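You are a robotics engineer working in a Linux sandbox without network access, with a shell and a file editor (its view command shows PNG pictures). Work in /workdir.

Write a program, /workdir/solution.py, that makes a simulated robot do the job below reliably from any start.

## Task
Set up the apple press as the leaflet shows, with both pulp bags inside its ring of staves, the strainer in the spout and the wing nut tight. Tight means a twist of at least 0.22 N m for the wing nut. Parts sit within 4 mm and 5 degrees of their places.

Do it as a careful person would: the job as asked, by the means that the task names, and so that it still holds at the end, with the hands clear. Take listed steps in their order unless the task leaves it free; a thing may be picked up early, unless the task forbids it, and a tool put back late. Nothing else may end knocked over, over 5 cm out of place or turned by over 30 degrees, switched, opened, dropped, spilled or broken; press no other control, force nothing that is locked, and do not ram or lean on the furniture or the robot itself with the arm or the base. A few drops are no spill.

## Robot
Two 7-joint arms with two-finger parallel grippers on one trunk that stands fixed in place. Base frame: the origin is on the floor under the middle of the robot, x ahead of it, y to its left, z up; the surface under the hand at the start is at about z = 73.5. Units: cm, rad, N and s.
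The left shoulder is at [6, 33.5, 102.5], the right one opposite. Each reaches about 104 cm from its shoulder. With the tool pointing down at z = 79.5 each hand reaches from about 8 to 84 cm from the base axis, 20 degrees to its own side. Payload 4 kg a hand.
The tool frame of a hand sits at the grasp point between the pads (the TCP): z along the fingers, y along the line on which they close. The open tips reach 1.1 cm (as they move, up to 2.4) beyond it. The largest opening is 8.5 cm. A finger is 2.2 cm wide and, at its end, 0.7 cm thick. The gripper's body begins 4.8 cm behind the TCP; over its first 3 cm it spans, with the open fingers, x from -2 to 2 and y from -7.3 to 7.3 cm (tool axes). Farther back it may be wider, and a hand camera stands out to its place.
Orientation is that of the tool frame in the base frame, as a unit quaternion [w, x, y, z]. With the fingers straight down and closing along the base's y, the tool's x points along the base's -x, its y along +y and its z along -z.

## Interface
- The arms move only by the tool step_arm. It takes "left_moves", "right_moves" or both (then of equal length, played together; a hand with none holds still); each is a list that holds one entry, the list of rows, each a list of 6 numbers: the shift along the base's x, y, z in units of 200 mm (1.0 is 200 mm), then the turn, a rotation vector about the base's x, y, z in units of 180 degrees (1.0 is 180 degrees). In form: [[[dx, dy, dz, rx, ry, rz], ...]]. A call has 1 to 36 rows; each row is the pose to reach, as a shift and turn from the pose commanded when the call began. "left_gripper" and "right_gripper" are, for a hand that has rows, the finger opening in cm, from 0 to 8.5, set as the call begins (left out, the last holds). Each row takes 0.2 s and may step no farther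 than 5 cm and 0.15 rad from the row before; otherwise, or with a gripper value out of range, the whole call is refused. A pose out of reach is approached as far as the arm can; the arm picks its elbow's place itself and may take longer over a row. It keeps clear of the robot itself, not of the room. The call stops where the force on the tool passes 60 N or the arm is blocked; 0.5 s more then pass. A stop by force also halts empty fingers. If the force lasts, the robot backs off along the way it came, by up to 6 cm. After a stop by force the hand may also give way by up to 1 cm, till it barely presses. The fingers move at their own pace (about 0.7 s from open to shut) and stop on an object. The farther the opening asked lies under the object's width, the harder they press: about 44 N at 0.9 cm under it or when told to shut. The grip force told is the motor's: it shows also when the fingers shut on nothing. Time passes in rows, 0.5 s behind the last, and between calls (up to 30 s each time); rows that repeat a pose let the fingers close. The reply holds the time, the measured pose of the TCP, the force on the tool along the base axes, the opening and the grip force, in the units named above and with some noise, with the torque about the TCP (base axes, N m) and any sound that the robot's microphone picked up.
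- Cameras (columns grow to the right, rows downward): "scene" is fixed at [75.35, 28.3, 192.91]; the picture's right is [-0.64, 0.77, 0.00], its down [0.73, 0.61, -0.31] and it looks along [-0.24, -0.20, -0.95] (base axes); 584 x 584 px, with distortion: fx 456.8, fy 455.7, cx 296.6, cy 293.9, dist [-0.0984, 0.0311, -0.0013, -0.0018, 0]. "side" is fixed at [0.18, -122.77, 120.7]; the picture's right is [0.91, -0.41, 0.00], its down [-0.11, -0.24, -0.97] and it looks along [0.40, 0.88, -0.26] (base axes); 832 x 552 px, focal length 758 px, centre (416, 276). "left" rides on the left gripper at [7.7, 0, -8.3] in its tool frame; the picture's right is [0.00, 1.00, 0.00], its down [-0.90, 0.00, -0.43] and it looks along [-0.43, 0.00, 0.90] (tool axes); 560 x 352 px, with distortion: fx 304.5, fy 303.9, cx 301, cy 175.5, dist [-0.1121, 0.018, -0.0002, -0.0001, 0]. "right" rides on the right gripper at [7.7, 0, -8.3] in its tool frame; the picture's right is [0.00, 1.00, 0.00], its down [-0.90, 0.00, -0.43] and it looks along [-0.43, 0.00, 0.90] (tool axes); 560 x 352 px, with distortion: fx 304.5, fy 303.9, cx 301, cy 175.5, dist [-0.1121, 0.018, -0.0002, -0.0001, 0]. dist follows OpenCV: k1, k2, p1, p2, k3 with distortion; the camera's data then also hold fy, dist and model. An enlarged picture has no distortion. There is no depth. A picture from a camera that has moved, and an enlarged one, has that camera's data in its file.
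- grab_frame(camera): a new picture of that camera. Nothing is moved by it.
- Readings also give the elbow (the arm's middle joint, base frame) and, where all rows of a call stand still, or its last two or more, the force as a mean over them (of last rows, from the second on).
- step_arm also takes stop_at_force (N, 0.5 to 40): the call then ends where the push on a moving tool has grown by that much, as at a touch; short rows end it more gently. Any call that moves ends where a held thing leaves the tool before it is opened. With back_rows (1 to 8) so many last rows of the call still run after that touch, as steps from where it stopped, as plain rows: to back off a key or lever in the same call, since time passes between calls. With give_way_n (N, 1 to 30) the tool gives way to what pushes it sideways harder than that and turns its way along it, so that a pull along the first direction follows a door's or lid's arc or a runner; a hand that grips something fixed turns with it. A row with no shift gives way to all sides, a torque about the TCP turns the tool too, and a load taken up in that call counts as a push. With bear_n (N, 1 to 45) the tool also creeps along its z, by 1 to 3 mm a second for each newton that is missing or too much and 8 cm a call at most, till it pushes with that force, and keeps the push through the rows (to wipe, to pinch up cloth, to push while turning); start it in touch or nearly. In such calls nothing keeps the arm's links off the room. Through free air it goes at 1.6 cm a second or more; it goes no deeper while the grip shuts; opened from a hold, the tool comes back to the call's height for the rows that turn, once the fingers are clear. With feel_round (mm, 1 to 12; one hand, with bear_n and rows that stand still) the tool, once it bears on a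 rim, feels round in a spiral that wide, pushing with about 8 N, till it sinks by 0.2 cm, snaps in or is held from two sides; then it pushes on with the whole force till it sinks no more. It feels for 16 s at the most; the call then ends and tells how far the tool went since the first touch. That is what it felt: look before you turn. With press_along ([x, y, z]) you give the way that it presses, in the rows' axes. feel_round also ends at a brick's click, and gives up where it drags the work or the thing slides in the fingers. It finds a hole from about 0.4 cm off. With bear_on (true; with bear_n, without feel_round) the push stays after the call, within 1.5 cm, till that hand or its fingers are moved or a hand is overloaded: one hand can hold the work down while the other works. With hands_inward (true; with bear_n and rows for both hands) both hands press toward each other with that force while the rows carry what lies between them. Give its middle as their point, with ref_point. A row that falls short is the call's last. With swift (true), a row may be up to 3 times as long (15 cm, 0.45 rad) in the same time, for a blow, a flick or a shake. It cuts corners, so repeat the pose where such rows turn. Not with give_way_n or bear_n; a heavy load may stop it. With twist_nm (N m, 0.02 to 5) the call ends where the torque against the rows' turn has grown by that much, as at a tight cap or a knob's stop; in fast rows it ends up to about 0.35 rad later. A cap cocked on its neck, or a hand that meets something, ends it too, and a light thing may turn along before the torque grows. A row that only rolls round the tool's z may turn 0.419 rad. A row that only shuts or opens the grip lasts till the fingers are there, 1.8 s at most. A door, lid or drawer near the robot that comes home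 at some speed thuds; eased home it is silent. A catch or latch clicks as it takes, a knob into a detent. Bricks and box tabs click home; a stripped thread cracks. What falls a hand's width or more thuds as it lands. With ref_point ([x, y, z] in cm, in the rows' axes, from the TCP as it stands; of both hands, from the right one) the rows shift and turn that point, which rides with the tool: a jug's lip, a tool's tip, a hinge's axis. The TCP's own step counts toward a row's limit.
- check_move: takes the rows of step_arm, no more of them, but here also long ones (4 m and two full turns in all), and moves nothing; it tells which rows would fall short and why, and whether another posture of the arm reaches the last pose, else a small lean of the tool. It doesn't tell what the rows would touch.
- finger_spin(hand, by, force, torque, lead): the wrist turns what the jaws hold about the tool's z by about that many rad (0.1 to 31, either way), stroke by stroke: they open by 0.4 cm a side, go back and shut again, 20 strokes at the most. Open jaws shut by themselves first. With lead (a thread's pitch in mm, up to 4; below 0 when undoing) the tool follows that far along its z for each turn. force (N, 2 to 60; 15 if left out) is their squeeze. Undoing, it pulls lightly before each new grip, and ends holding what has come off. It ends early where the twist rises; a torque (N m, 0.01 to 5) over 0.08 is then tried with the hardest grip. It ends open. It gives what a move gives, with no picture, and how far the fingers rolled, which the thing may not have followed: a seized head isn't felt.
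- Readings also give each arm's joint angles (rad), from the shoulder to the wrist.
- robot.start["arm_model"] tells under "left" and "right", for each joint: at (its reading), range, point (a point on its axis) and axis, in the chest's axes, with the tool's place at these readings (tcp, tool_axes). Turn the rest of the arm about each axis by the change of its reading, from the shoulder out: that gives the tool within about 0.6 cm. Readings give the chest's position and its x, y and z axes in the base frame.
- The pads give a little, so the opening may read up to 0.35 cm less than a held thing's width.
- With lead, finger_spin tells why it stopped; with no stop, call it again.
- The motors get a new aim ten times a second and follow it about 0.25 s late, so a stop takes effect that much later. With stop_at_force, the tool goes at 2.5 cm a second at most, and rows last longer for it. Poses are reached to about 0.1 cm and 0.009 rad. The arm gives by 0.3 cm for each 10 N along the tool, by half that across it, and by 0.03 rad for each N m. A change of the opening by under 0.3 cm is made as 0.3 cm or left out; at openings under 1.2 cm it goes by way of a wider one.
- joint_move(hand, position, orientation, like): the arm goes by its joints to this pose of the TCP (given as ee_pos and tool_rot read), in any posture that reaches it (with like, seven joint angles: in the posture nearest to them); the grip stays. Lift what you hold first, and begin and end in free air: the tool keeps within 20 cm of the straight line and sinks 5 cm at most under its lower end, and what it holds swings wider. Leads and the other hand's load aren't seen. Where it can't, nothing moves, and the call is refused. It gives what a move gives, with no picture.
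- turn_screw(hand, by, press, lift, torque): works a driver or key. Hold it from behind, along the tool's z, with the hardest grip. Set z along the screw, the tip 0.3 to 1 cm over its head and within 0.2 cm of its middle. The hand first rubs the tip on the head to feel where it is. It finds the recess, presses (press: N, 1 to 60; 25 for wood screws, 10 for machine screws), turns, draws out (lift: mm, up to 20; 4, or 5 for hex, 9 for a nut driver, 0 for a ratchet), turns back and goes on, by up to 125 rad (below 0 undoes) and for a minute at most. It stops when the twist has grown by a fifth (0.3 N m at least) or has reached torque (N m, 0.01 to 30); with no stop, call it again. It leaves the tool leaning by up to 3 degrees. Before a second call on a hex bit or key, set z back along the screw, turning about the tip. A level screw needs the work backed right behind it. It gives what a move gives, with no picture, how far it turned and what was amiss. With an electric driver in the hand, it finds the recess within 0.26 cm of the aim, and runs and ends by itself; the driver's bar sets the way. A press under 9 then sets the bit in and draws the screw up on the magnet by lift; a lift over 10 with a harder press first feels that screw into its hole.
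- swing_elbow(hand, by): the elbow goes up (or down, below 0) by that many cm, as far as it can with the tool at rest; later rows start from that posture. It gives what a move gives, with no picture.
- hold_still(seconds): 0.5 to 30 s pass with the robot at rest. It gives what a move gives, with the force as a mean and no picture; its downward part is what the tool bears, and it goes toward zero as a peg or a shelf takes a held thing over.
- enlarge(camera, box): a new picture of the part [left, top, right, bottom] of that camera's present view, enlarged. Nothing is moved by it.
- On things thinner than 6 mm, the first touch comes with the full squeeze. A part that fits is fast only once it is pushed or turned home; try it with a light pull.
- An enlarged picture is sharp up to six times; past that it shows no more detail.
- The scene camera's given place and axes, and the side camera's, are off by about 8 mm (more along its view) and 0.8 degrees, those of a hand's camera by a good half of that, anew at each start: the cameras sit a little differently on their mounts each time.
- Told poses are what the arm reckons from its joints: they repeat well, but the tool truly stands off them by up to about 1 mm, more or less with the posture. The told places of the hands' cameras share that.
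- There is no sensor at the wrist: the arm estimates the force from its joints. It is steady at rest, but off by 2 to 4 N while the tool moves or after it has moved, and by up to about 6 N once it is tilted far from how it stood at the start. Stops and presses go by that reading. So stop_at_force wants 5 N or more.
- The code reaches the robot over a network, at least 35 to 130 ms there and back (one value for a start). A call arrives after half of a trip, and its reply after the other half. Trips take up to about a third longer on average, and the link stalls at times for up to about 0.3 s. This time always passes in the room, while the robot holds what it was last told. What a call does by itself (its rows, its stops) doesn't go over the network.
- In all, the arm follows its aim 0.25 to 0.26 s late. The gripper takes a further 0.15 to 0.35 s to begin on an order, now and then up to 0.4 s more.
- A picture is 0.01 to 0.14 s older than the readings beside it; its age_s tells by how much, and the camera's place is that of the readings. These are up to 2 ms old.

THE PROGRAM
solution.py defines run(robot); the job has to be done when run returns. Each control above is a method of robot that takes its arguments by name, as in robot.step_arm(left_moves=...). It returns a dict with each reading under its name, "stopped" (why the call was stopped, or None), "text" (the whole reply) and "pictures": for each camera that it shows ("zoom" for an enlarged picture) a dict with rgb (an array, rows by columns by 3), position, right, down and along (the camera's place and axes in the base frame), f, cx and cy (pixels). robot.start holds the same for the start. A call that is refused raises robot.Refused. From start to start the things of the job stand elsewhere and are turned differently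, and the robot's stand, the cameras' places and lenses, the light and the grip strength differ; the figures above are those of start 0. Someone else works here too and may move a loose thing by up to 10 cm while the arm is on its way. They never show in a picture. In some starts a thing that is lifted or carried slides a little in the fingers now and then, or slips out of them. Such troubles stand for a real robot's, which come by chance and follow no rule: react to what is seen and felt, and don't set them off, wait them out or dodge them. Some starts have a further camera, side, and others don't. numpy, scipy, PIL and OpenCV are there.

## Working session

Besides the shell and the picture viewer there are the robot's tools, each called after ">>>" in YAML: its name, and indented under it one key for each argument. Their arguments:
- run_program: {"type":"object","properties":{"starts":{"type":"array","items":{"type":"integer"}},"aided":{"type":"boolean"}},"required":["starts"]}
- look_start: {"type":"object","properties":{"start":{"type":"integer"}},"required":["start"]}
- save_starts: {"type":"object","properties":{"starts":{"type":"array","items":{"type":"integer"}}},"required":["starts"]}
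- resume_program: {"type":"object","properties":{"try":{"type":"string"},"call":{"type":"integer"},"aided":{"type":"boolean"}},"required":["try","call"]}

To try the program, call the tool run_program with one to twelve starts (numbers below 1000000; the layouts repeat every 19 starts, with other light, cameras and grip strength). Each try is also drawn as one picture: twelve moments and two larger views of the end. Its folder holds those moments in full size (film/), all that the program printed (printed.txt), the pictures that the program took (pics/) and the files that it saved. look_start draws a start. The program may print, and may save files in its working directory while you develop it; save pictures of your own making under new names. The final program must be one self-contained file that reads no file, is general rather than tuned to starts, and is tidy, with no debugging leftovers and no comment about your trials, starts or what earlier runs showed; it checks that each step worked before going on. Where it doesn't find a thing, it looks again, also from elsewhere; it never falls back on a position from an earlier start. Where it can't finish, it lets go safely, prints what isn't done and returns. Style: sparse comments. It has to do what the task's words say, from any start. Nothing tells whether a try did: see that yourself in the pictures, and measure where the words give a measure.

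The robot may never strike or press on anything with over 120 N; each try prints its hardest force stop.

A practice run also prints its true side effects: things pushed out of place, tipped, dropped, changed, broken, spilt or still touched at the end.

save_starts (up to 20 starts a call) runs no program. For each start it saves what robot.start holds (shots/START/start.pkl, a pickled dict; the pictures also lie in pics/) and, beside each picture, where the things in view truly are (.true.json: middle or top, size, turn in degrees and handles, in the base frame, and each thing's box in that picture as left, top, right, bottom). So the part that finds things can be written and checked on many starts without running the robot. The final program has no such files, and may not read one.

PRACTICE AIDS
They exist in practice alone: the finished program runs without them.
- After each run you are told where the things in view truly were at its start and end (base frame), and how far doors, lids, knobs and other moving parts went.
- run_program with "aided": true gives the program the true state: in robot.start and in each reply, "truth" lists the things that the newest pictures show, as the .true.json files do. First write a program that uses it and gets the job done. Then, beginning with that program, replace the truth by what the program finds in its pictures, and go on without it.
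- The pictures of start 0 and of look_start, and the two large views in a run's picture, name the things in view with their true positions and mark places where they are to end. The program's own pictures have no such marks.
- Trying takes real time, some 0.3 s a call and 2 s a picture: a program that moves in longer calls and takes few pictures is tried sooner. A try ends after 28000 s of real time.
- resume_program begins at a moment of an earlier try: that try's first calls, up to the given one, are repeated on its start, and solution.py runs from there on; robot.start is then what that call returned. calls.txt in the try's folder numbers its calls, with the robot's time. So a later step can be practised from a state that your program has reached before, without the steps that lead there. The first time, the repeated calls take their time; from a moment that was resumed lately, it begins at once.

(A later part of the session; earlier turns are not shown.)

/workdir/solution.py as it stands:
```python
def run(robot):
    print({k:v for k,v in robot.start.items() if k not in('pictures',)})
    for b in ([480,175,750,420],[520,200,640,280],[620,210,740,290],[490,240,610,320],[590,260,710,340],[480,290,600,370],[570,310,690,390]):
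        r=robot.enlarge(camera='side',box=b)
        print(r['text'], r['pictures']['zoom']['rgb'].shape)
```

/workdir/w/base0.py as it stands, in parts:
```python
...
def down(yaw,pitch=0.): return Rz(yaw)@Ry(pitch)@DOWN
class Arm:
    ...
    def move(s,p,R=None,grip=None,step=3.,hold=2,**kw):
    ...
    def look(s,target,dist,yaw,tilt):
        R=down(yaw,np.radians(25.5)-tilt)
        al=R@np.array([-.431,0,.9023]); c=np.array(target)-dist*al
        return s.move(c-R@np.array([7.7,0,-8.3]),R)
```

```bash
cd /workdir; cat w/base0.py > solution.py; cat >> solution.py <<'E'
def run(robot):
    L,R=Arm(robot,'left'),Arm(robot,'right')
    out={}
    def z(name,cam,cx=301,cy=175,k=2.):
        r=robot.enlarge(camera=cam,box=[cx-280/k,cy-176/k,cx+280/k,cy+176/k]); p=r['pictures']['zoom']; out[name]=p
        print(name,p['rgb'].shape,p['f'],p['cx'],p['cy'],r['text'])
    R.move([35,-35,112])
    r=L.look([56.4,2.1,78],42,0,0); print(r['text'], list(r['pictures']))
    z('pan_top','left',k=1.6)
    z('pan_top_a','left',301,130,4); z('pan_top_b','left',301,85,6); z('pan_top_c','left',301,175,3)
    L.look([45,2.1,78],30,0,0); z('spout_top','left',k=6)
    L.look([45,2.1,78],25,0,0.6); z('spout_obl','left',k=4)
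    L.look([56.4,2.1,80],40,0,0.6); z('pan_obl','left',k=2)
    L.move([40,20,105],down(0))
    L.look([34.4,25.3,76],28,0,0); z('tray_top','left',k=3)
    L.look([34.4,25.3,76],24,0,0.5); z('tray_obl','left',k=3)
    L.move([40,25,105],down(0))
    L.look([51.8,29.7,80],32,0,0); z('rack_top','left',k=1.6)
    L.look([65.5,47.7,76],30,0,0); z('plate_top','left',k=2.5)
    L.look([65.5,47.7,76],28,0,0.6); z('plate_obl','left',k=2.5)
    L.look([33.6,53.8,76],30,0,0); z('bag_top','left',k=2.5)
    L.move([35,45,110],down(0))
    R.look([51,-38,75],32,0,0); z('hoop_top','right',k=1.7)
    R.look([51,-38,75],30,0,0.6); z('hoop_obl','right',k=1.8)
    R.move([35,-30,108],down(0))
    R.look([31.5,-29.4,77],28,0,0); z('block_top','right',k=3)
    R.move([35,-10,108],down(0))
    R.look([36,-5.5,75],28,0,0); z('nut_top','right',k=3)
    R.look([36,-5.5,75],26,0,0.5); z('nut_obl','right',k=3)
    R.move([35,-35,112],down(0))
    for n,b in dict(s_pan=[340,215,490,335],s_hoop=[420,375,570,455],s_block=[300,370,400,440],s_tray=[240,270,340,350],s_rack=[310,285,450,395]).items():
        out[n]=robot.enlarge(camera='side',box=b)['pictures']['zoom']
    pickle.dump(out,open('out.pkl','wb'))
    for n,p in out.items(): cv2.imwrite(n+'.png',p['rgb'][:,:,::-1])
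E
```

```text
(no output)
```

>>> run_program:
  starts: [0]

```text
start 0: the program ran to its end; ended at 54 s after 45 calls; force stops 0; side effects: none; picture: runs/003_start0/film.png
truly, at the start (base frame, cm): apple press pan middle [54.5, 2.1, 83.4], turned -90.0 degrees; beech stave middle [46.2, 31.7, 79.6], turned 6.0 degrees; beech stave middle [51.5, 32.3, 79.6], turned 6.0 degrees; beech stave middle [56.9, 32.9, 79.6], turned 6.0 degrees; beech stave middle [46.8, 26.5, 79.6], turned 6.0 degrees; beech stave middle [52.1, 27.1, 79.6], turned 6.0 degrees; beech stave middle [57.5, 27.7, 79.6], turned 6.0 degrees; beech stave middle [34.9, -14.0, 79.6], turned 1.0 degrees; beech stave middle [40.3, -13.9, 79.6], turned 1.0 degrees; beech stave middle [45.7, -13.8, 79.6], turned 1.0 degrees; beech stave middle [35.0, -19.2, 79.6], turned 1.0 degrees; beech stave middle [40.4, -19.1, 79.6], turned 1.0 degrees; beech stave middle [45.8, -19.0, 79.6], turned 1.0 degrees; apple pulp bag middle [34.2, 8.1, 76.5], turned 154.0 degrees; apple pulp bag middle [33.6, 53.8, 76.5], turned 16.0 degrees; spout strainer middle [34.6, 27.8, 75.8], turned -95.0 degrees
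truly, at the end (base frame, cm): apple press pan middle [54.5, 2.1, 83.4], turned -90.0 degrees; beech stave middle [46.2, 31.7, 79.6], turned 6.0 degrees; beech stave middle [51.5, 32.3, 79.6], turned 6.0 degrees; beech stave middle [56.9, 32.9, 79.6], turned 6.0 degrees; beech stave middle [46.8, 26.5, 79.6], turned 6.0 degrees; beech stave middle [52.1, 27.1, 79.6], turned 6.0 degrees; beech stave middle [57.5, 27.7, 79.6], turned 6.0 degrees; beech stave middle [34.9, -14.0, 79.6], turned 1.0 degrees; beech stave middle [40.3, -13.9, 79.6], turned 1.0 degrees; beech stave middle [45.7, -13.8, 79.6], turned 1.0 degrees; beech stave middle [35.0, -19.2, 79.6], turned 1.0 degrees; beech stave middle [40.4, -19.1, 79.6], turned 1.0 degrees; beech stave middle [45.8, -19.0, 79.6], turned 1.0 degrees; apple pulp bag middle [34.2, 8.1, 76.5], turned 154.0 degrees; apple pulp bag middle [33.6, 53.8, 76.5], turned 16.0 degrees; spout strainer middle [34.6, 27.8, 75.8], turned -95.0 degrees
time_s: 5.2
left_ee_pos: [53.39, 7.12, 108.69]
left_tool_rot: [-0.134, -0.001, 0.991, -0.001]
left_force: [-1.0, -0.7, 0.2]
left_torque: [0.0, -0.05, 0.17]
left_finger_gap: 8.52
left_grip_force: 0.0
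left_joint angles: [0.382, 0.831, -0.202, 0.508, 0.012, 2.046, 2.606]
left_elbow: [34.9, 21.9, 130.99]
left hand out of reach, approached as far as the arm can: row 5 (row 5: joint 6 at its end (1 is at the shoulder); short by 2.1 cm and 0.052 rad)
right_ee_pos: [35.01, -34.99, 112.06]
right_tool_rot: [0.0, 0.0, 1.0, 0.0]
right_force: [-1.0, -0.6, 1.4]
right_torque: [0.11, -0.11, -0.08]
right_finger_gap: 8.52
right_grip_force: 0.0
right_joint angles: [-1.625, 0.218, -1.798, 1.648, 0.211, 1.545, 2.958]
right_elbow: [4.22, -41.39, 143.72]
left joints allow a turn about the tool's z of: [0.524, -5.76]
chest position: [0.01, -0.0, 102.49]
chest axes: [[1.0, 0.0, 0.0], [0.0, 1.0, 0.0], [0.0, 0.0, 1.0]] []
pan_top (350, 560, 3) 457.9 279.8 175.6 1.50 times; it has an f, cx and cy of its own
pan_top_a (350, 560, 3) 1190.2 279.9 355.8 3.91 times; it has an f, cx and cy of its own
pan_top_b (350, 560, 3) 1750.1 279.9 704.0 5.75 times; it has an f, cx and cy of its own
pan_top_c (350, 560, 3) 892.7 279.7 176.3 2.93 times; it has an f, cx and cy of its own
spout_top (350, 560, 3) 1809.7 279.9 177.8 5.94 times; it has an f, cx and cy of its own
spout_obl (350, 560, 3) 1198.3 279.9 176.9 3.94 times; it has an f, cx and cy of its own
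pan_obl (350, 560, 3) 584.0 279.8 175.9 1.92 times; it has an f, cx and cy of its own
tray_top (350, 560, 3) 892.7 279.7 176.3 2.93 times; it has an f, cx and cy of its own
tray_obl (350, 560, 3) 892.7 279.7 176.3 2.93 times; it has an f, cx and cy of its own
rack_top (350, 560, 3) 457.9 279.8 175.6 1.50 times; it has an f, cx and cy of its own
plate_top (350, 560, 3) 738.9 279.7 176.1 2.43 times; it has an f, cx and cy of its own
plate_obl (350, 560, 3) 738.9 279.7 176.1 2.43 times; it has an f, cx and cy of its own
bag_top (350, 560, 3) 738.9 279.7 176.1 2.43 times; it has an f, cx and cy of its own
hoop_top (350, 560, 3) 489.9 279.9 175.7 1.61 times; it has an f, cx and cy of its own
hoop_obl (350, 560, 3) 521.1 279.9 175.8 1.71 times; it has an f, cx and cy of its own
block_top (350, 560, 3) 892.7 279.7 176.3 2.93 times; it has an f, cx and cy of its own
nut_top (350, 560, 3) 892.7 279.7 176.3 2.93 times; it has an f, cx and cy of its own
nut_obl (350, 560, 3) 892.7 279.7 176.3 2.93 times; it has an f, cx and cy of its own
```

```bash
cd /workdir; cat > w/mm.py <<'E'
import sys,cv2,numpy as np,os
# usage: mm.py out ncols files...
out,nc=sys.argv[1],int(sys.argv[2]); fs=sys.argv[3:]
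ims=[cv2.imread(f) for f in fs]
h=max(i.shape[0] for i in ims); w=max(i.shape[1] for i in ims)
T=np.zeros((h*((len(ims)+nc-1)//nc),w*nc,3),np.uint8)
for k,(i,f) in enumerate(zip(ims,fs)):
    i=i.copy(); cv2.putText(i,os.path.basename(f)[:-4],(4,14),0,.5,(0,255,255),1)
    T[k//nc*h:k//nc*h+i.shape[0],k%nc*w:k%nc*w+i.shape[1]]=i
cv2.imwrite(out,T)
E
cd runs/003_start0; ls; python3 ../../w/mm.py ../../w/a.png 2 pan_top.png pan_top_a.png pan_top_c.png spout_top.png spout_obl.png pan_obl.png;  python3 ../../w/mm.py ../../w/b.png 3 tray_top.png tray_obl.png rack_top.png plate_top.png plate_obl.png bag_top.png hoop_top.png hoop_obl.png block_top.png nut_top.png nut_obl.png
```

```text
bag_top.png
block_top.png
calls.txt
film
film.png
hoop_obl.png
hoop_top.png
nut_obl.png
nut_top.png
out.pkl
pan_obl.png
pan_top.png
pan_top_a.png
pan_top_b.png
pan_top_c.png
pics
plate_obl.png
plate_top.png
printed.txt
rack_top.png
s_block.png
s_hoop.png
s_pan.png
s_rack.png
s_tray.png
solution.py
spout_obl.png
spout_top.png
tray_obl.png
tray_top.png
```

View /workdir/w/a.png

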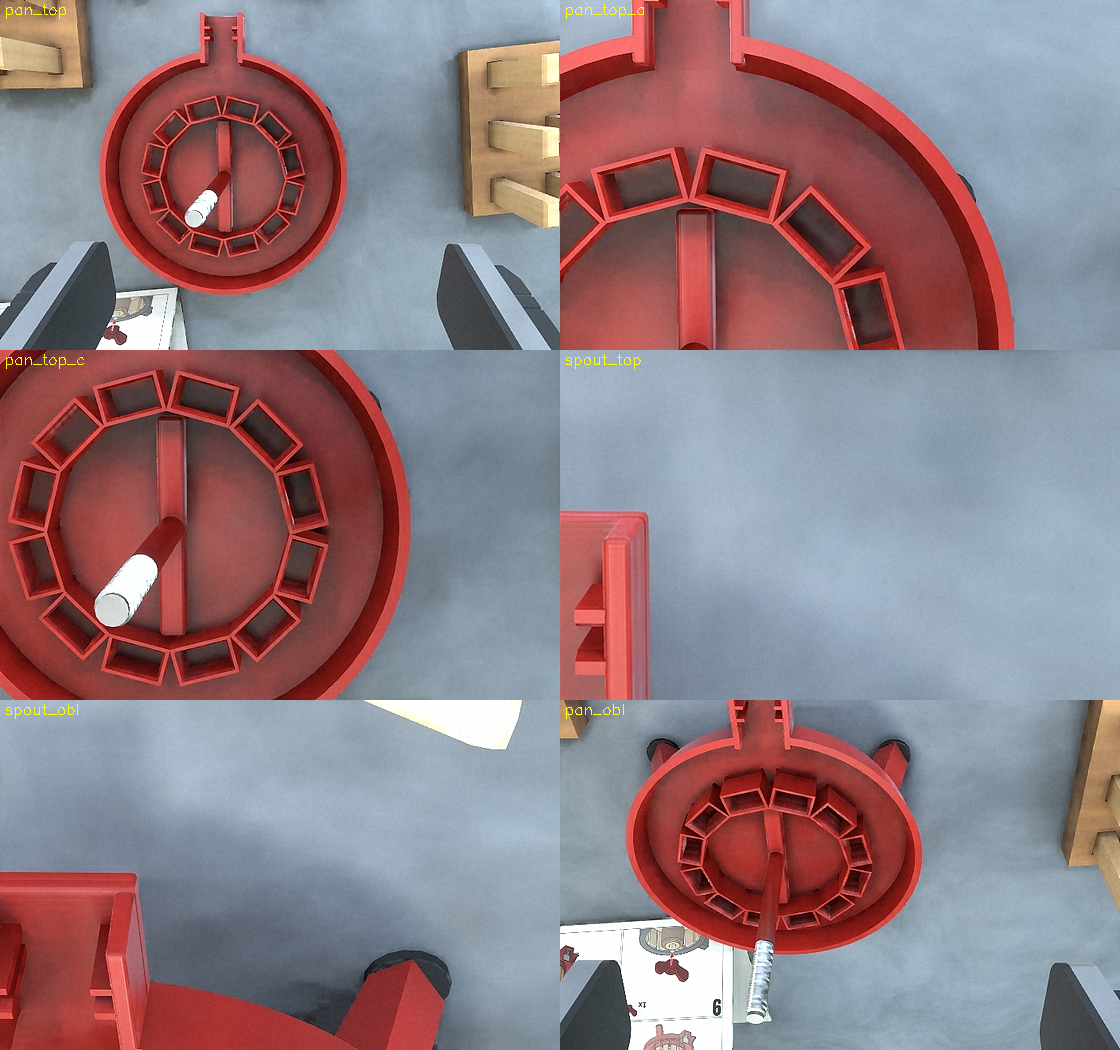

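View /workdir/w/b.png

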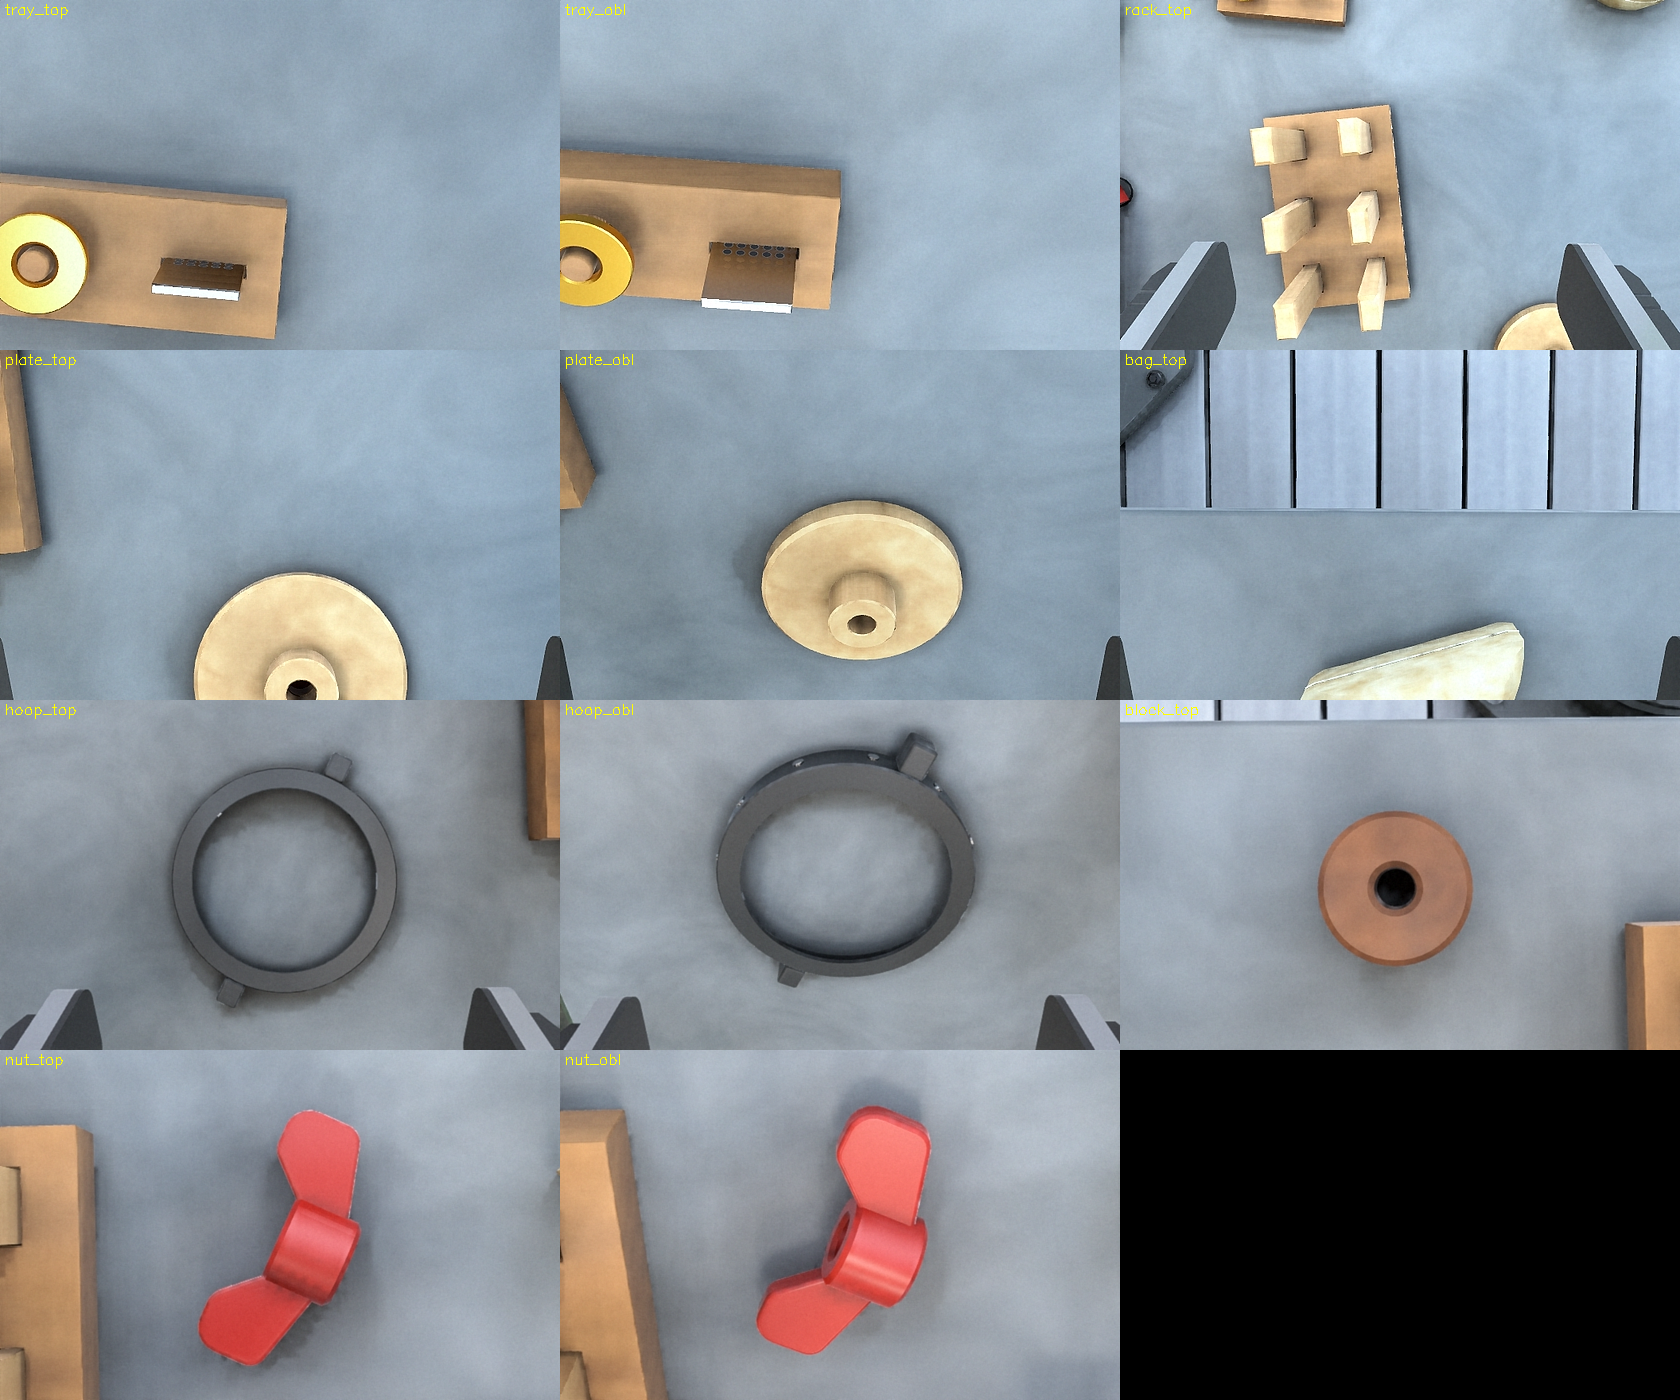

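```bash
cd /workdir/runs/003_start0; python3 ../../w/mm.py ../../w/a.png 2 s_pan.png s_hoop.png s_block.png s_tray.png s_rack.png
```

```text
(no output)
```

View /workdir/w/a.png

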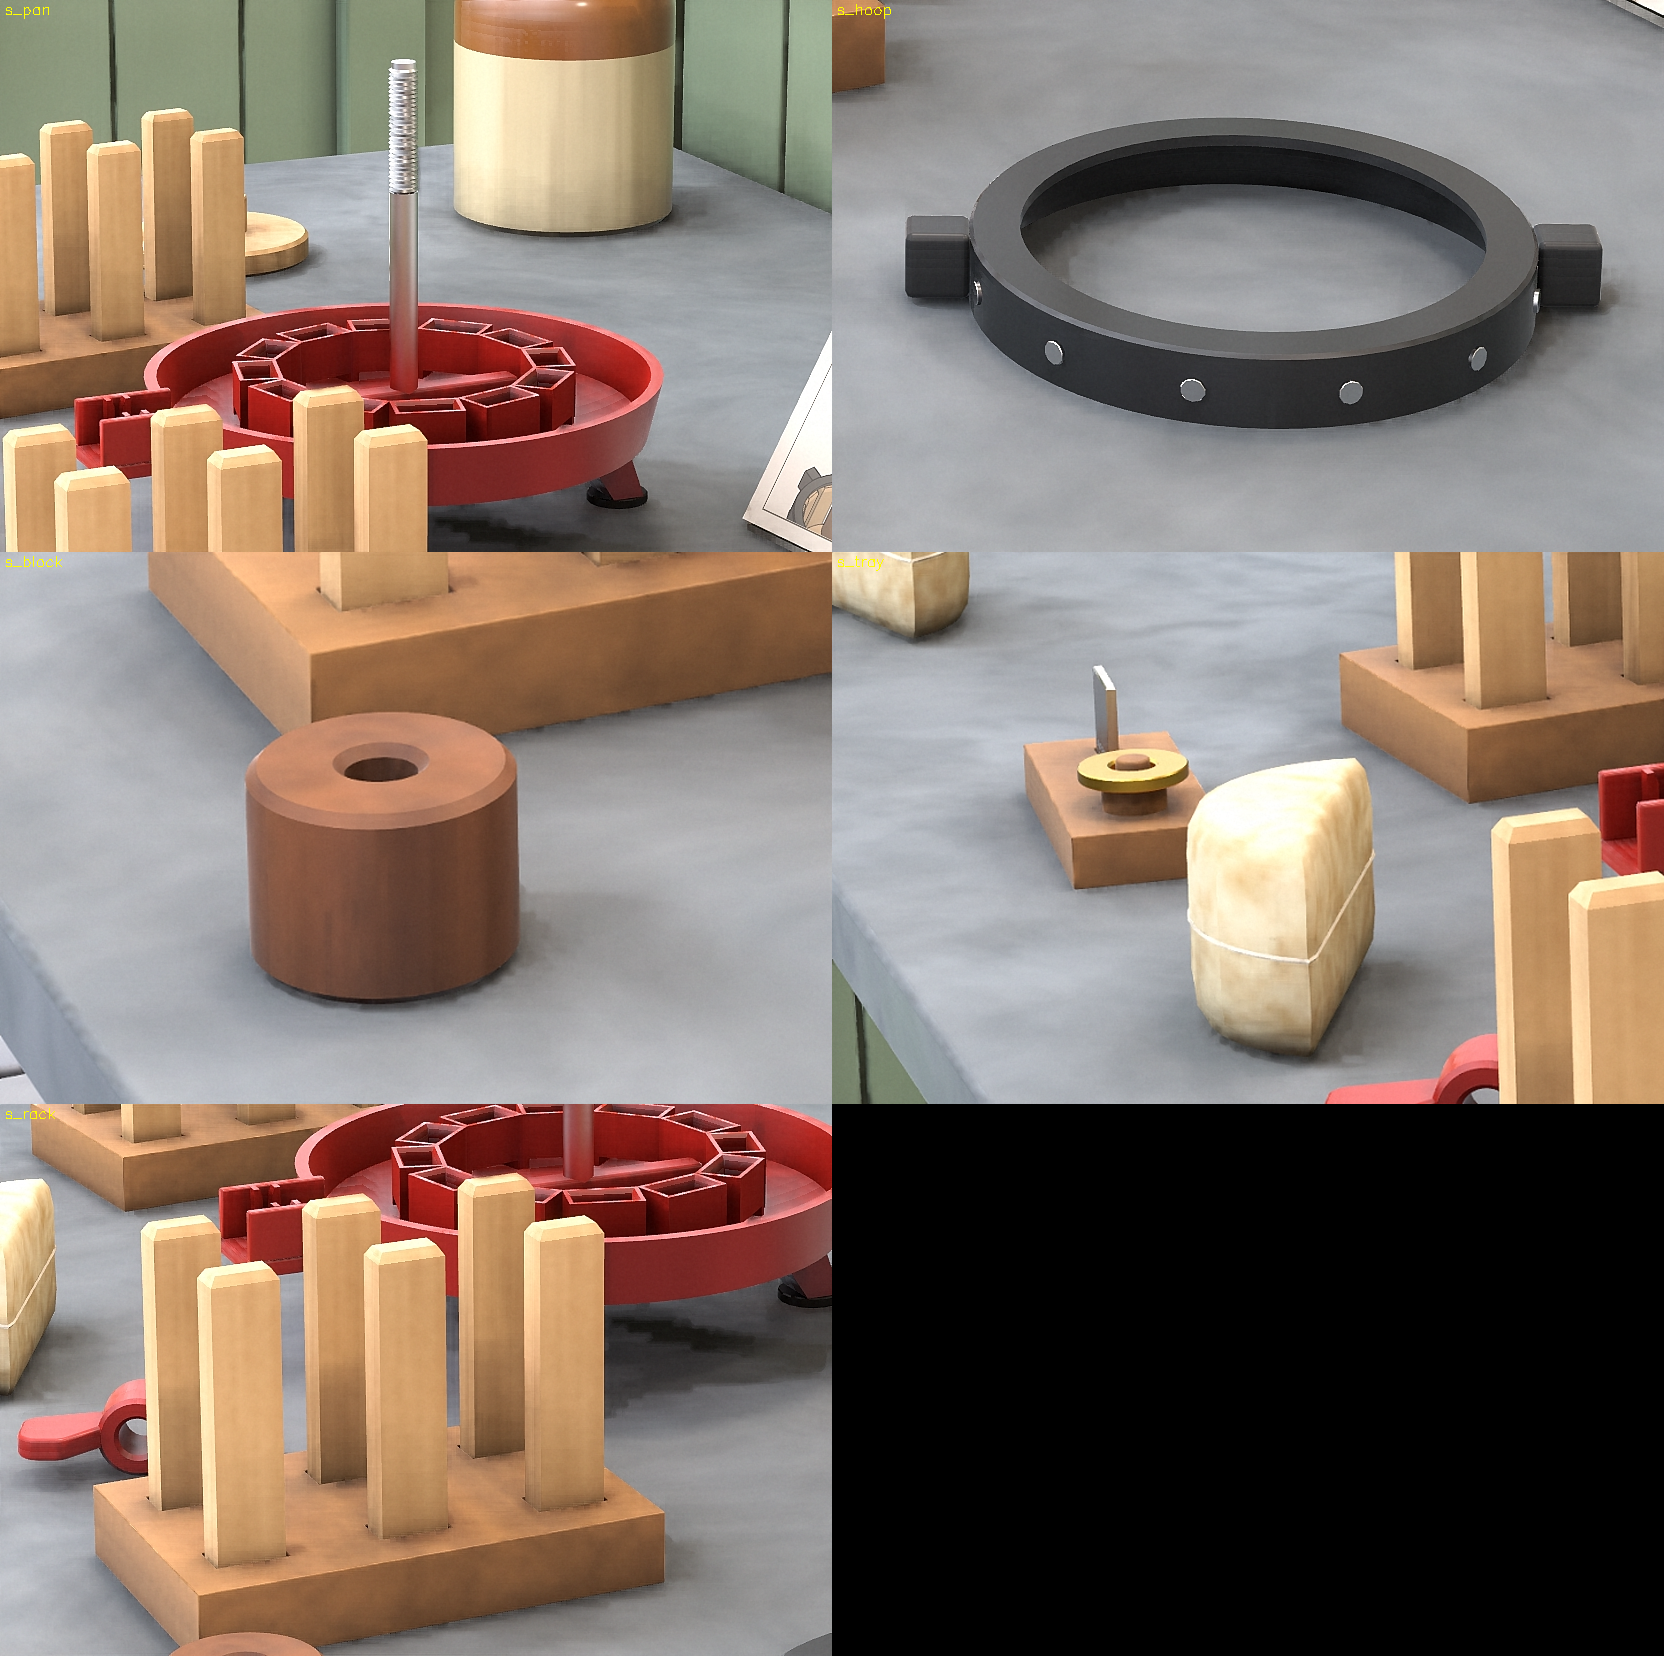

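```bash
cd /workdir; cat > w/k.py <<'E'
import pickle,numpy as np
from scipy.spatial.transform import Rotation as Rot
np.set_printoptions(precision=4,suppress=True,linewidth=150)
for s in [0,1,2,7,11]:
    d=pickle.load(open(f'shots/{s}/start.pkl','rb'))
    for h in ('left','right'):
        q=d[h+'_tool_rot']; R=Rot.from_quat([q[1],q[2],q[3],q[0]]).as_matrix(); p=d['pictures'][h]
        m=d['arm_model'][h]; P=np.array(m['point'])
        print(s,h,R.T@(p['position']-d[h+'_ee_pos']),R.T@p['along'],R.T@p['right'],p['f'],p['cx'],p['cy'],p['dist'][:2], np.linalg.norm(P[3]-P[1]).round(2),np.linalg.norm(P[5]-P[3]).round(2),np.linalg.norm(P[5]-m['tcp']).round(2))
o=pickle.load(open('runs/003_start0/out.pkl','rb'))
print({k:v for k,v in o['pan_top'].items() if k!='rgb'})
E
python3 w/k.py; python3 -c "import cv2,scipy,numpy;print(cv2.__version__,scipy.__version__,numpy.__version__)"; pip list 2>/dev/null | head -40
```

```text
0 left [ 7.64 -0.09 -8.29] [-0.431   0.0023  0.9023] [ 0.0024  1.     -0.0013] 304.5 301.0 175.5 [-0.1121  0.018 ] 42.08 31.43 30.95
0 right [ 7.69  0.   -8.34] [-0.4308  0.0027  0.9025] [ 0.0022  1.     -0.0019] 304.5 301.0 175.5 [-0.1121  0.018 ] 42.08 31.44 30.95
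1 left [ 7.69  0.1  -8.3 ] [-0.4309 -0.0009  0.9024] [0.    1.    0.001] 304.5 301.0 175.5 [-0.1121  0.018 ] 42.08 31.44 30.95
1 right [ 7.6934  0.022  -8.3054] [-0.4302 -0.0019  0.9027] [-0.0014  1.      0.0014] 304.5 301.0 175.5 [-0.1121  0.018 ] 42.07 31.45 30.95
2 left [ 7.64    0.1366 -8.3097] [-0.429  -0.0005  0.9033] [0.0004 1.     0.0008] 304.5 301.0 175.5 [-0.1121  0.018 ] 42.07 31.44 30.95
2 right [ 7.6734  0.03   -8.3254] [-0.4296  0.0003  0.9031] [-0.0005  1.     -0.0005] 304.5 301.0 175.5 [-0.1121  0.018 ] 42.08 31.44 30.95
7 left [ 7.7132  0.0954 -8.2954] [-0.4289  0.0002  0.9034] [-0.0002  1.     -0.0004] 304.5 301.0 175.5 [-0.1121  0.018 ] 42.08 31.44 30.95
7 right [ 7.6634  0.0113 -8.3153] [-0.4291 -0.0006  0.9033] [0.0002 1.     0.0007] 304.5 301.0 175.5 [-0.1121  0.018 ] 42.08 31.44 30.95
11 left [ 7.82 -0.07 -8.28] [-0.4311 -0.0003  0.9022] [0.     1.     0.0004] 304.5 301.0 175.5 [-0.1121  0.018 ] 42.08 31.45 30.95
11 right [ 7.6834 -0.01   -8.3054] [-0.4312 -0.0005  0.9023] [-0.0006  1.      0.0002] 304.5 301.0 175.5 [-0.1121  0.018 ] 42.08 31.44 30.95
{'position': array([ 48.27,   7.03, 118.73]), 'right': array([-0.0041,  1.    ,  0.0007]), 'down': array([0.9845, 0.0039, 0.1751]), 'along': array([ 0.1751,  0.0014, -0.9845]), 'f': 457.9, 'cx': 279.8, 'cy': 175.6, 'age_s': 0.028}
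4.12.0 1.16.1 2.3.5
```

```bash
cd /workdir; cat > w/base1.py <<'E'
import numpy as np, cv2, pickle
from scipy.spatial.transform import Rotation as Rot
np.set_printoptions(precision=3,suppress=True,linewidth=150)
def quat_R(q): return Rot.from_quat([q[1],q[2],q[3],q[0]]).as_matrix()
def Rz(a): return Rot.from_euler('z',a).as_matrix()
def Ry(a): return Rot.from_euler('y',a).as_matrix()
DOWN=np.diag([-1.,1,-1])
def down(yaw,pitch=0.): return Rz(yaw)@Ry(pitch)@DOWN
D=np.radians
OUT={}
class Arm:
    def __init__(s,robot,side):
        s.robot,s.side=robot,side; s.read(robot.start); s.yaw=0.; s.pitch=0.
    def read(s,r):
        s.last=r; s.p=np.array(r[s.side+'_ee_pos']); s.R=quat_R(r[s.side+'_tool_rot']); s.q=r[s.side+'_joint angles']
        s.f=np.array(r[s.side+'_force']); s.gap=r[s.side+'_finger_gap']
    def move(s,p,yaw=None,pitch=None,grip=None,step=4.,hold=2,**kw):
        p=np.array(p,float); yaw=s.yaw if yaw is None else yaw; pitch=s.pitch if pitch is None else pitch
        d=p-s.p; a=np.hypot(yaw-s.yaw,pitch-s.pitch)
        n=int(max(1,np.ceil(np.linalg.norm(d)/step),np.ceil(a/0.13)))
        if n+hold>36 or a>2.9:
            s.move(s.p+d/2,(yaw+s.yaw)/2,(pitch+s.pitch)/2,grip,step,0); return s.move(p,yaw,pitch,grip,step,hold)
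        E=Rot.from_matrix(s.R@down(s.yaw,s.pitch).T).as_rotvec()
        rows=[]
        for k in list(range(1,n+1))+[n]*hold:
            t=k/n; R=Rot.from_rotvec(E*(1-t)).as_matrix()@down(s.yaw+t*(yaw-s.yaw),s.pitch+t*(pitch-s.pitch))
            rows.append(list(np.r_[d*t/20,Rot.from_matrix(R@s.R.T).as_rotvec()/np.pi]))
        a={s.side+'_moves':[rows]}
        if grip is not None: a[s.side+'_gripper']=grip
        r=s.robot.step_arm(**a,**kw); s.read(r); s.yaw,s.pitch=yaw,pitch
        if r['stopped']: print('STOP',r['stopped'])
        for l in r['text'].split('\n'):
            if 'reach' in l or 'sound' in l: print('   ',l)
        return r
    def look(s,target,dist,yaw,pitch):
        R=down(yaw,pitch)
        al=R@np.array([-.43,0,.903]); c=np.array(target)-dist*al
        p=c-R@np.array([7.7,0,-8.3]); r=s.move(p,yaw,pitch)
        print('look err',s.p-p,Rot.from_matrix(s.R@R.T).as_rotvec(),s.q,r[s.side+'_elbow'],s.f); return r
    def snap(s,name,k=2.,cx=301,cy=175):
        r=s.robot.enlarge(camera=s.side,box=[cx-280/k,cy-176/k,cx+280/k,cy+176/k]); p=r['pictures']['zoom']
        p['tp']=s.p; p['tR']=s.R; p['side']=s.side; OUT[name]=p
        print(name,s.R.T@(p['position']-s.p),s.R.T@p['along'],s.R.T@p['right'],[k for k in r if k not in('text','pictures')][:4])
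def dump():
    pickle.dump(OUT,open('out.pkl','wb'))
    for n,p in OUT.items(): cv2.imwrite(n+'.png',p['rgb'][:,:,::-1])
E
cat w/base1.py > solution.py; cat >> solution.py <<'E'
def run(robot):
    L,R=Arm(robot,'left'),Arm(robot,'right')
    R.move([35,-40,108])
    C=[56.4,2.1,79]
    for i,(y,p,d) in enumerate([(20,0,36),(60,0,36),(110,20,34),(160,25,32),(160,0,36),(160,45,32),(220,15,34),(280,0,36)]):
        L.look(C,d,D(y),D(p)); L.snap(f'pan{i}',1.7); L.snap(f'panz{i}',3)
    L.move([42,10,104],D(180),D(20))
    for i,(y,p,d) in enumerate([(180,25,20),(180,55,20),(90,0,20)]):
        L.look([44.5,2.1,79],d,D(y),D(p)); L.snap(f'spout{i}',4)
    L.move([42,15,104],D(150),D(20))
    for i,(y,p,d) in enumerate([(180,25,24),(180,55,24),(90,0,26)]):
        L.look([34.4,25.3,76],d,D(y),D(p)); L.snap(f'tray{i}',2.5)
    for i,(y,p,d) in enumerate([(180,25,36),(180,50,36),(90,0,36)]):
        L.look([51.8,29.7,80],d,D(y),D(p)); L.snap(f'rack{i}',1.7)
    for i,(y,p,d) in enumerate([(190,25,26),(190,65,26)]):
        L.look([65.5,47.7,75],d,D(y),D(p)); L.snap(f'plate{i}',2.4)
    L.move([45,50,100],D(200),D(25))
    for i,(y,p,d) in enumerate([(200,25,28),(200,60,28),(110,-10,28)]):
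        L.look([33.6,53.8,77],d,D(y),D(p)); L.snap(f'bag{i}',2.4)
    L.move([35,45,105],D(180),0)
    for i,(y,p,d) in enumerate([(-90,0,30),(-180,25,30),(-180,55,30)]):
        R.look([51,-38,75],d,D(y),D(p)); R.snap(f'hoop{i}',1.8)
    for i,(y,p,d) in enumerate([(-180,25,24),(-180,55,24)]):
        R.look([31.5,-29.4,76],d,D(y),D(p)); R.snap(f'block{i}',3)
    R.move([35,-20,104],D(-160),D(20))
    for i,(y,p,d) in enumerate([(-160,25,24),(-160,55,28),(-70,-10,26),(-260,-10,28)]):
        R.look([36,-5.5,75],d,D(y),D(p)); R.snap(f'nut{i}',2.6)
    R.move([35,-10,104],D(-160),D(20))
    for i,(y,p,d) in enumerate([(-150,25,32),(-60,0,36),(-240,0,36)]):
        R.look(C,d,D(y),D(p)); R.snap(f'rpan{i}',1.7); R.snap(f'rpanz{i}',3)
    dump()
E
```

```text
(no output)
```

>>> run_program:
  starts: [0]

```text
start 0: the program ran to its end; ended at 124 s after 88 calls; force stops 0; side effects: none; picture: runs/004_start0/film.png
truly, at the start (base frame, cm): apple press pan middle [54.5, 2.1, 83.4], turned -90.0 degrees; beech stave middle [46.2, 31.7, 79.6], turned 6.0 degrees; beech stave middle [51.5, 32.3, 79.6], turned 6.0 degrees; beech stave middle [56.9, 32.9, 79.6], turned 6.0 degrees; beech stave middle [46.8, 26.5, 79.6], turned 6.0 degrees; beech stave middle [52.1, 27.1, 79.6], turned 6.0 degrees; beech stave middle [57.5, 27.7, 79.6], turned 6.0 degrees; beech stave middle [34.9, -14.0, 79.6], turned 1.0 degrees; beech stave middle [40.3, -13.9, 79.6], turned 1.0 degrees; beech stave middle [45.7, -13.8, 79.6], turned 1.0 degrees; beech stave middle [35.0, -19.2, 79.6], turned 1.0 degrees; beech stave middle [40.4, -19.1, 79.6], turned 1.0 degrees; beech stave middle [45.8, -19.0, 79.6], turned 1.0 degrees; apple pulp bag middle [34.2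, 8.1, 76.5], turned 154.0 degrees; apple pulp bag middle [33.6, 53.8, 76.5], turned 16.0 degrees; spout strainer middle [34.6, 27.8, 75.8], turned -95.0 degrees
truly, at the end (base frame, cm): apple press pan middle [54.5, 2.1, 83.4], turned -90.0 degrees; beech stave middle [46.2, 31.7, 79.6], turned 6.0 degrees; beech stave middle [51.5, 32.3, 79.6], turned 6.0 degrees; beech stave middle [56.9, 32.9, 79.6], turned 6.0 degrees; beech stave middle [46.8, 26.5, 79.6], turned 6.0 degrees; beech stave middle [52.1, 27.1, 79.6], turned 6.0 degrees; beech stave middle [57.5, 27.7, 79.6], turned 6.0 degrees; beech stave middle [34.9, -14.0, 79.6], turned 1.0 degrees; beech stave middle [40.3, -13.9, 79.6], turned 1.0 degrees; beech stave middle [45.7, -13.8, 79.6], turned 1.0 degrees; beech stave middle [35.0, -19.2, 79.6], turned 1.0 degrees; beech stave middle [40.4, -19.1, 79.6], turned 1.0 degrees; beech stave middle [45.8, -19.0, 79.6], turned 1.0 degrees; apple pulp bag middle [34.2, 8.1, 76.5], turned 154.0 degrees; apple pulp bag middle [33.6, 53.8, 76.5], turned 16.0 degrees; spout strainer middle [34.6, 27.8, 75.8], turned -95.0 degrees
ched as far as the arm can: row 2 (row 2: joint 4 at its end (1 is at the shoulder); short by 0.6 cm and 0.035 rad)
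look err [ 5.184  1.867 -0.037] [-0.112  0.334  0.005] [-1.21, -0.41, -2.044, 2.532, 0.295, -0.113, -0.92] [-1.49, -17.3, 140.8] [1.7 0.  0.9]
nut1 [ 7.712  0.008 -8.303] [-0.431  0.     0.903] [0.002 1.    0.001] ['stopped', '2.53 times; it has an f, cx and cy of its own']
look err [0.054 0.063 0.007] [ 0.002 -0.011 -0.   ] [-1.546, -0.791, -2.0, 1.67, 2.564, -1.178, -1.559] [3.82, -2.71, 131.7] [-0.4 -0.7 -0.4]
nut2 [ 7.697 -0.004 -8.305] [-0.43   0.002  0.903] [ 0.001  1.    -0.001] ['stopped', '2.53 times; it has an f, cx and cy of its own']
    right hand out of reach, approached as far as the arm can: row 8 (row 8: joint 6, 7 at its end (1 is at the shoulder); short by 0.4 cm and 0.122 rad)
look err [-0.804  2.884 -0.432] [ 0.004 -0.006  0.769] [-1.878, -1.323, -1.166, 1.857, 1.946, -2.049, -3.061] [17.51, 6.3, 112.2] [-0.6  0.6  1.4]
nut3 [ 7.7   -0.013 -8.295] [-0.432  0.001  0.902] [0.004 1.    0.001] ['stopped', '2.53 times; it has an f, cx and cy of its own']
look err [-0.028  0.016  0.003] [ 0.006 -0.003  0.004] [-1.81, -1.155, -1.222, 1.571, 1.663, -1.607, -2.293] [14.3, 4.89, 118.91] [-1.1 -0.1 -0.3]
rpan0 [ 7.657  0.007 -8.326] [-0.43  -0.     0.903] [0. 1. 0.] ['stopped', '1.61 times; it has an f, cx and cy of its own']
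rpanz0 [ 7.657  0.007 -8.326] [-0.429 -0.001  0.903] [-0.001  1.     0.   ] ['stopped', '2.93 times; it has an f, cx and cy of its own']
look err [ 0.    -0.018  0.002] [ 0.003 -0.002  0.003] [-2.142, -1.058, -1.606, 0.599, 1.902, -1.967, -1.389] [25.0, -1.2, 122.62] [-1.1  0.   0.4]
rpan1 [ 7.717 -0.008 -8.365] [-0.43   0.001  0.903] [ 0.     1.    -0.001] ['stopped', '1.61 times; it has an f, cx and cy of its own']
rpanz1 [ 7.712  0.001 -8.365] [-0.429  0.001  0.903] [-0.     1.    -0.001] ['stopped', '2.93 times; it has an f, cx and cy of its own']
    right hand out of reach, approached as far as the arm can: row 4 (row 4: joint 6, 7 at its end (1 is at the shoulder); short by 0.7 cm and 0.157 rad)
look err [-3.17   5.188 -0.098] [-0.001 -0.002  1.229] [-2.244, -1.124, -1.34, 0.705, 1.709, -2.049, -3.063] [29.11, -2.48, 120.11] [-0.5 -0.2  1.2]
rpan2 [ 7.685 -0.009 -8.305] [-0.431 -0.001  0.902] [0.004 1.    0.003] ['stopped', '1.61 times; it has an f, cx and cy of its own']
rpanz2 [ 7.695 -0.007 -8.295] [-0.431 -0.001  0.902] [0.004 1.    0.002] ['stopped', '2.93 times; it has an f, cx and cy of its own']
```

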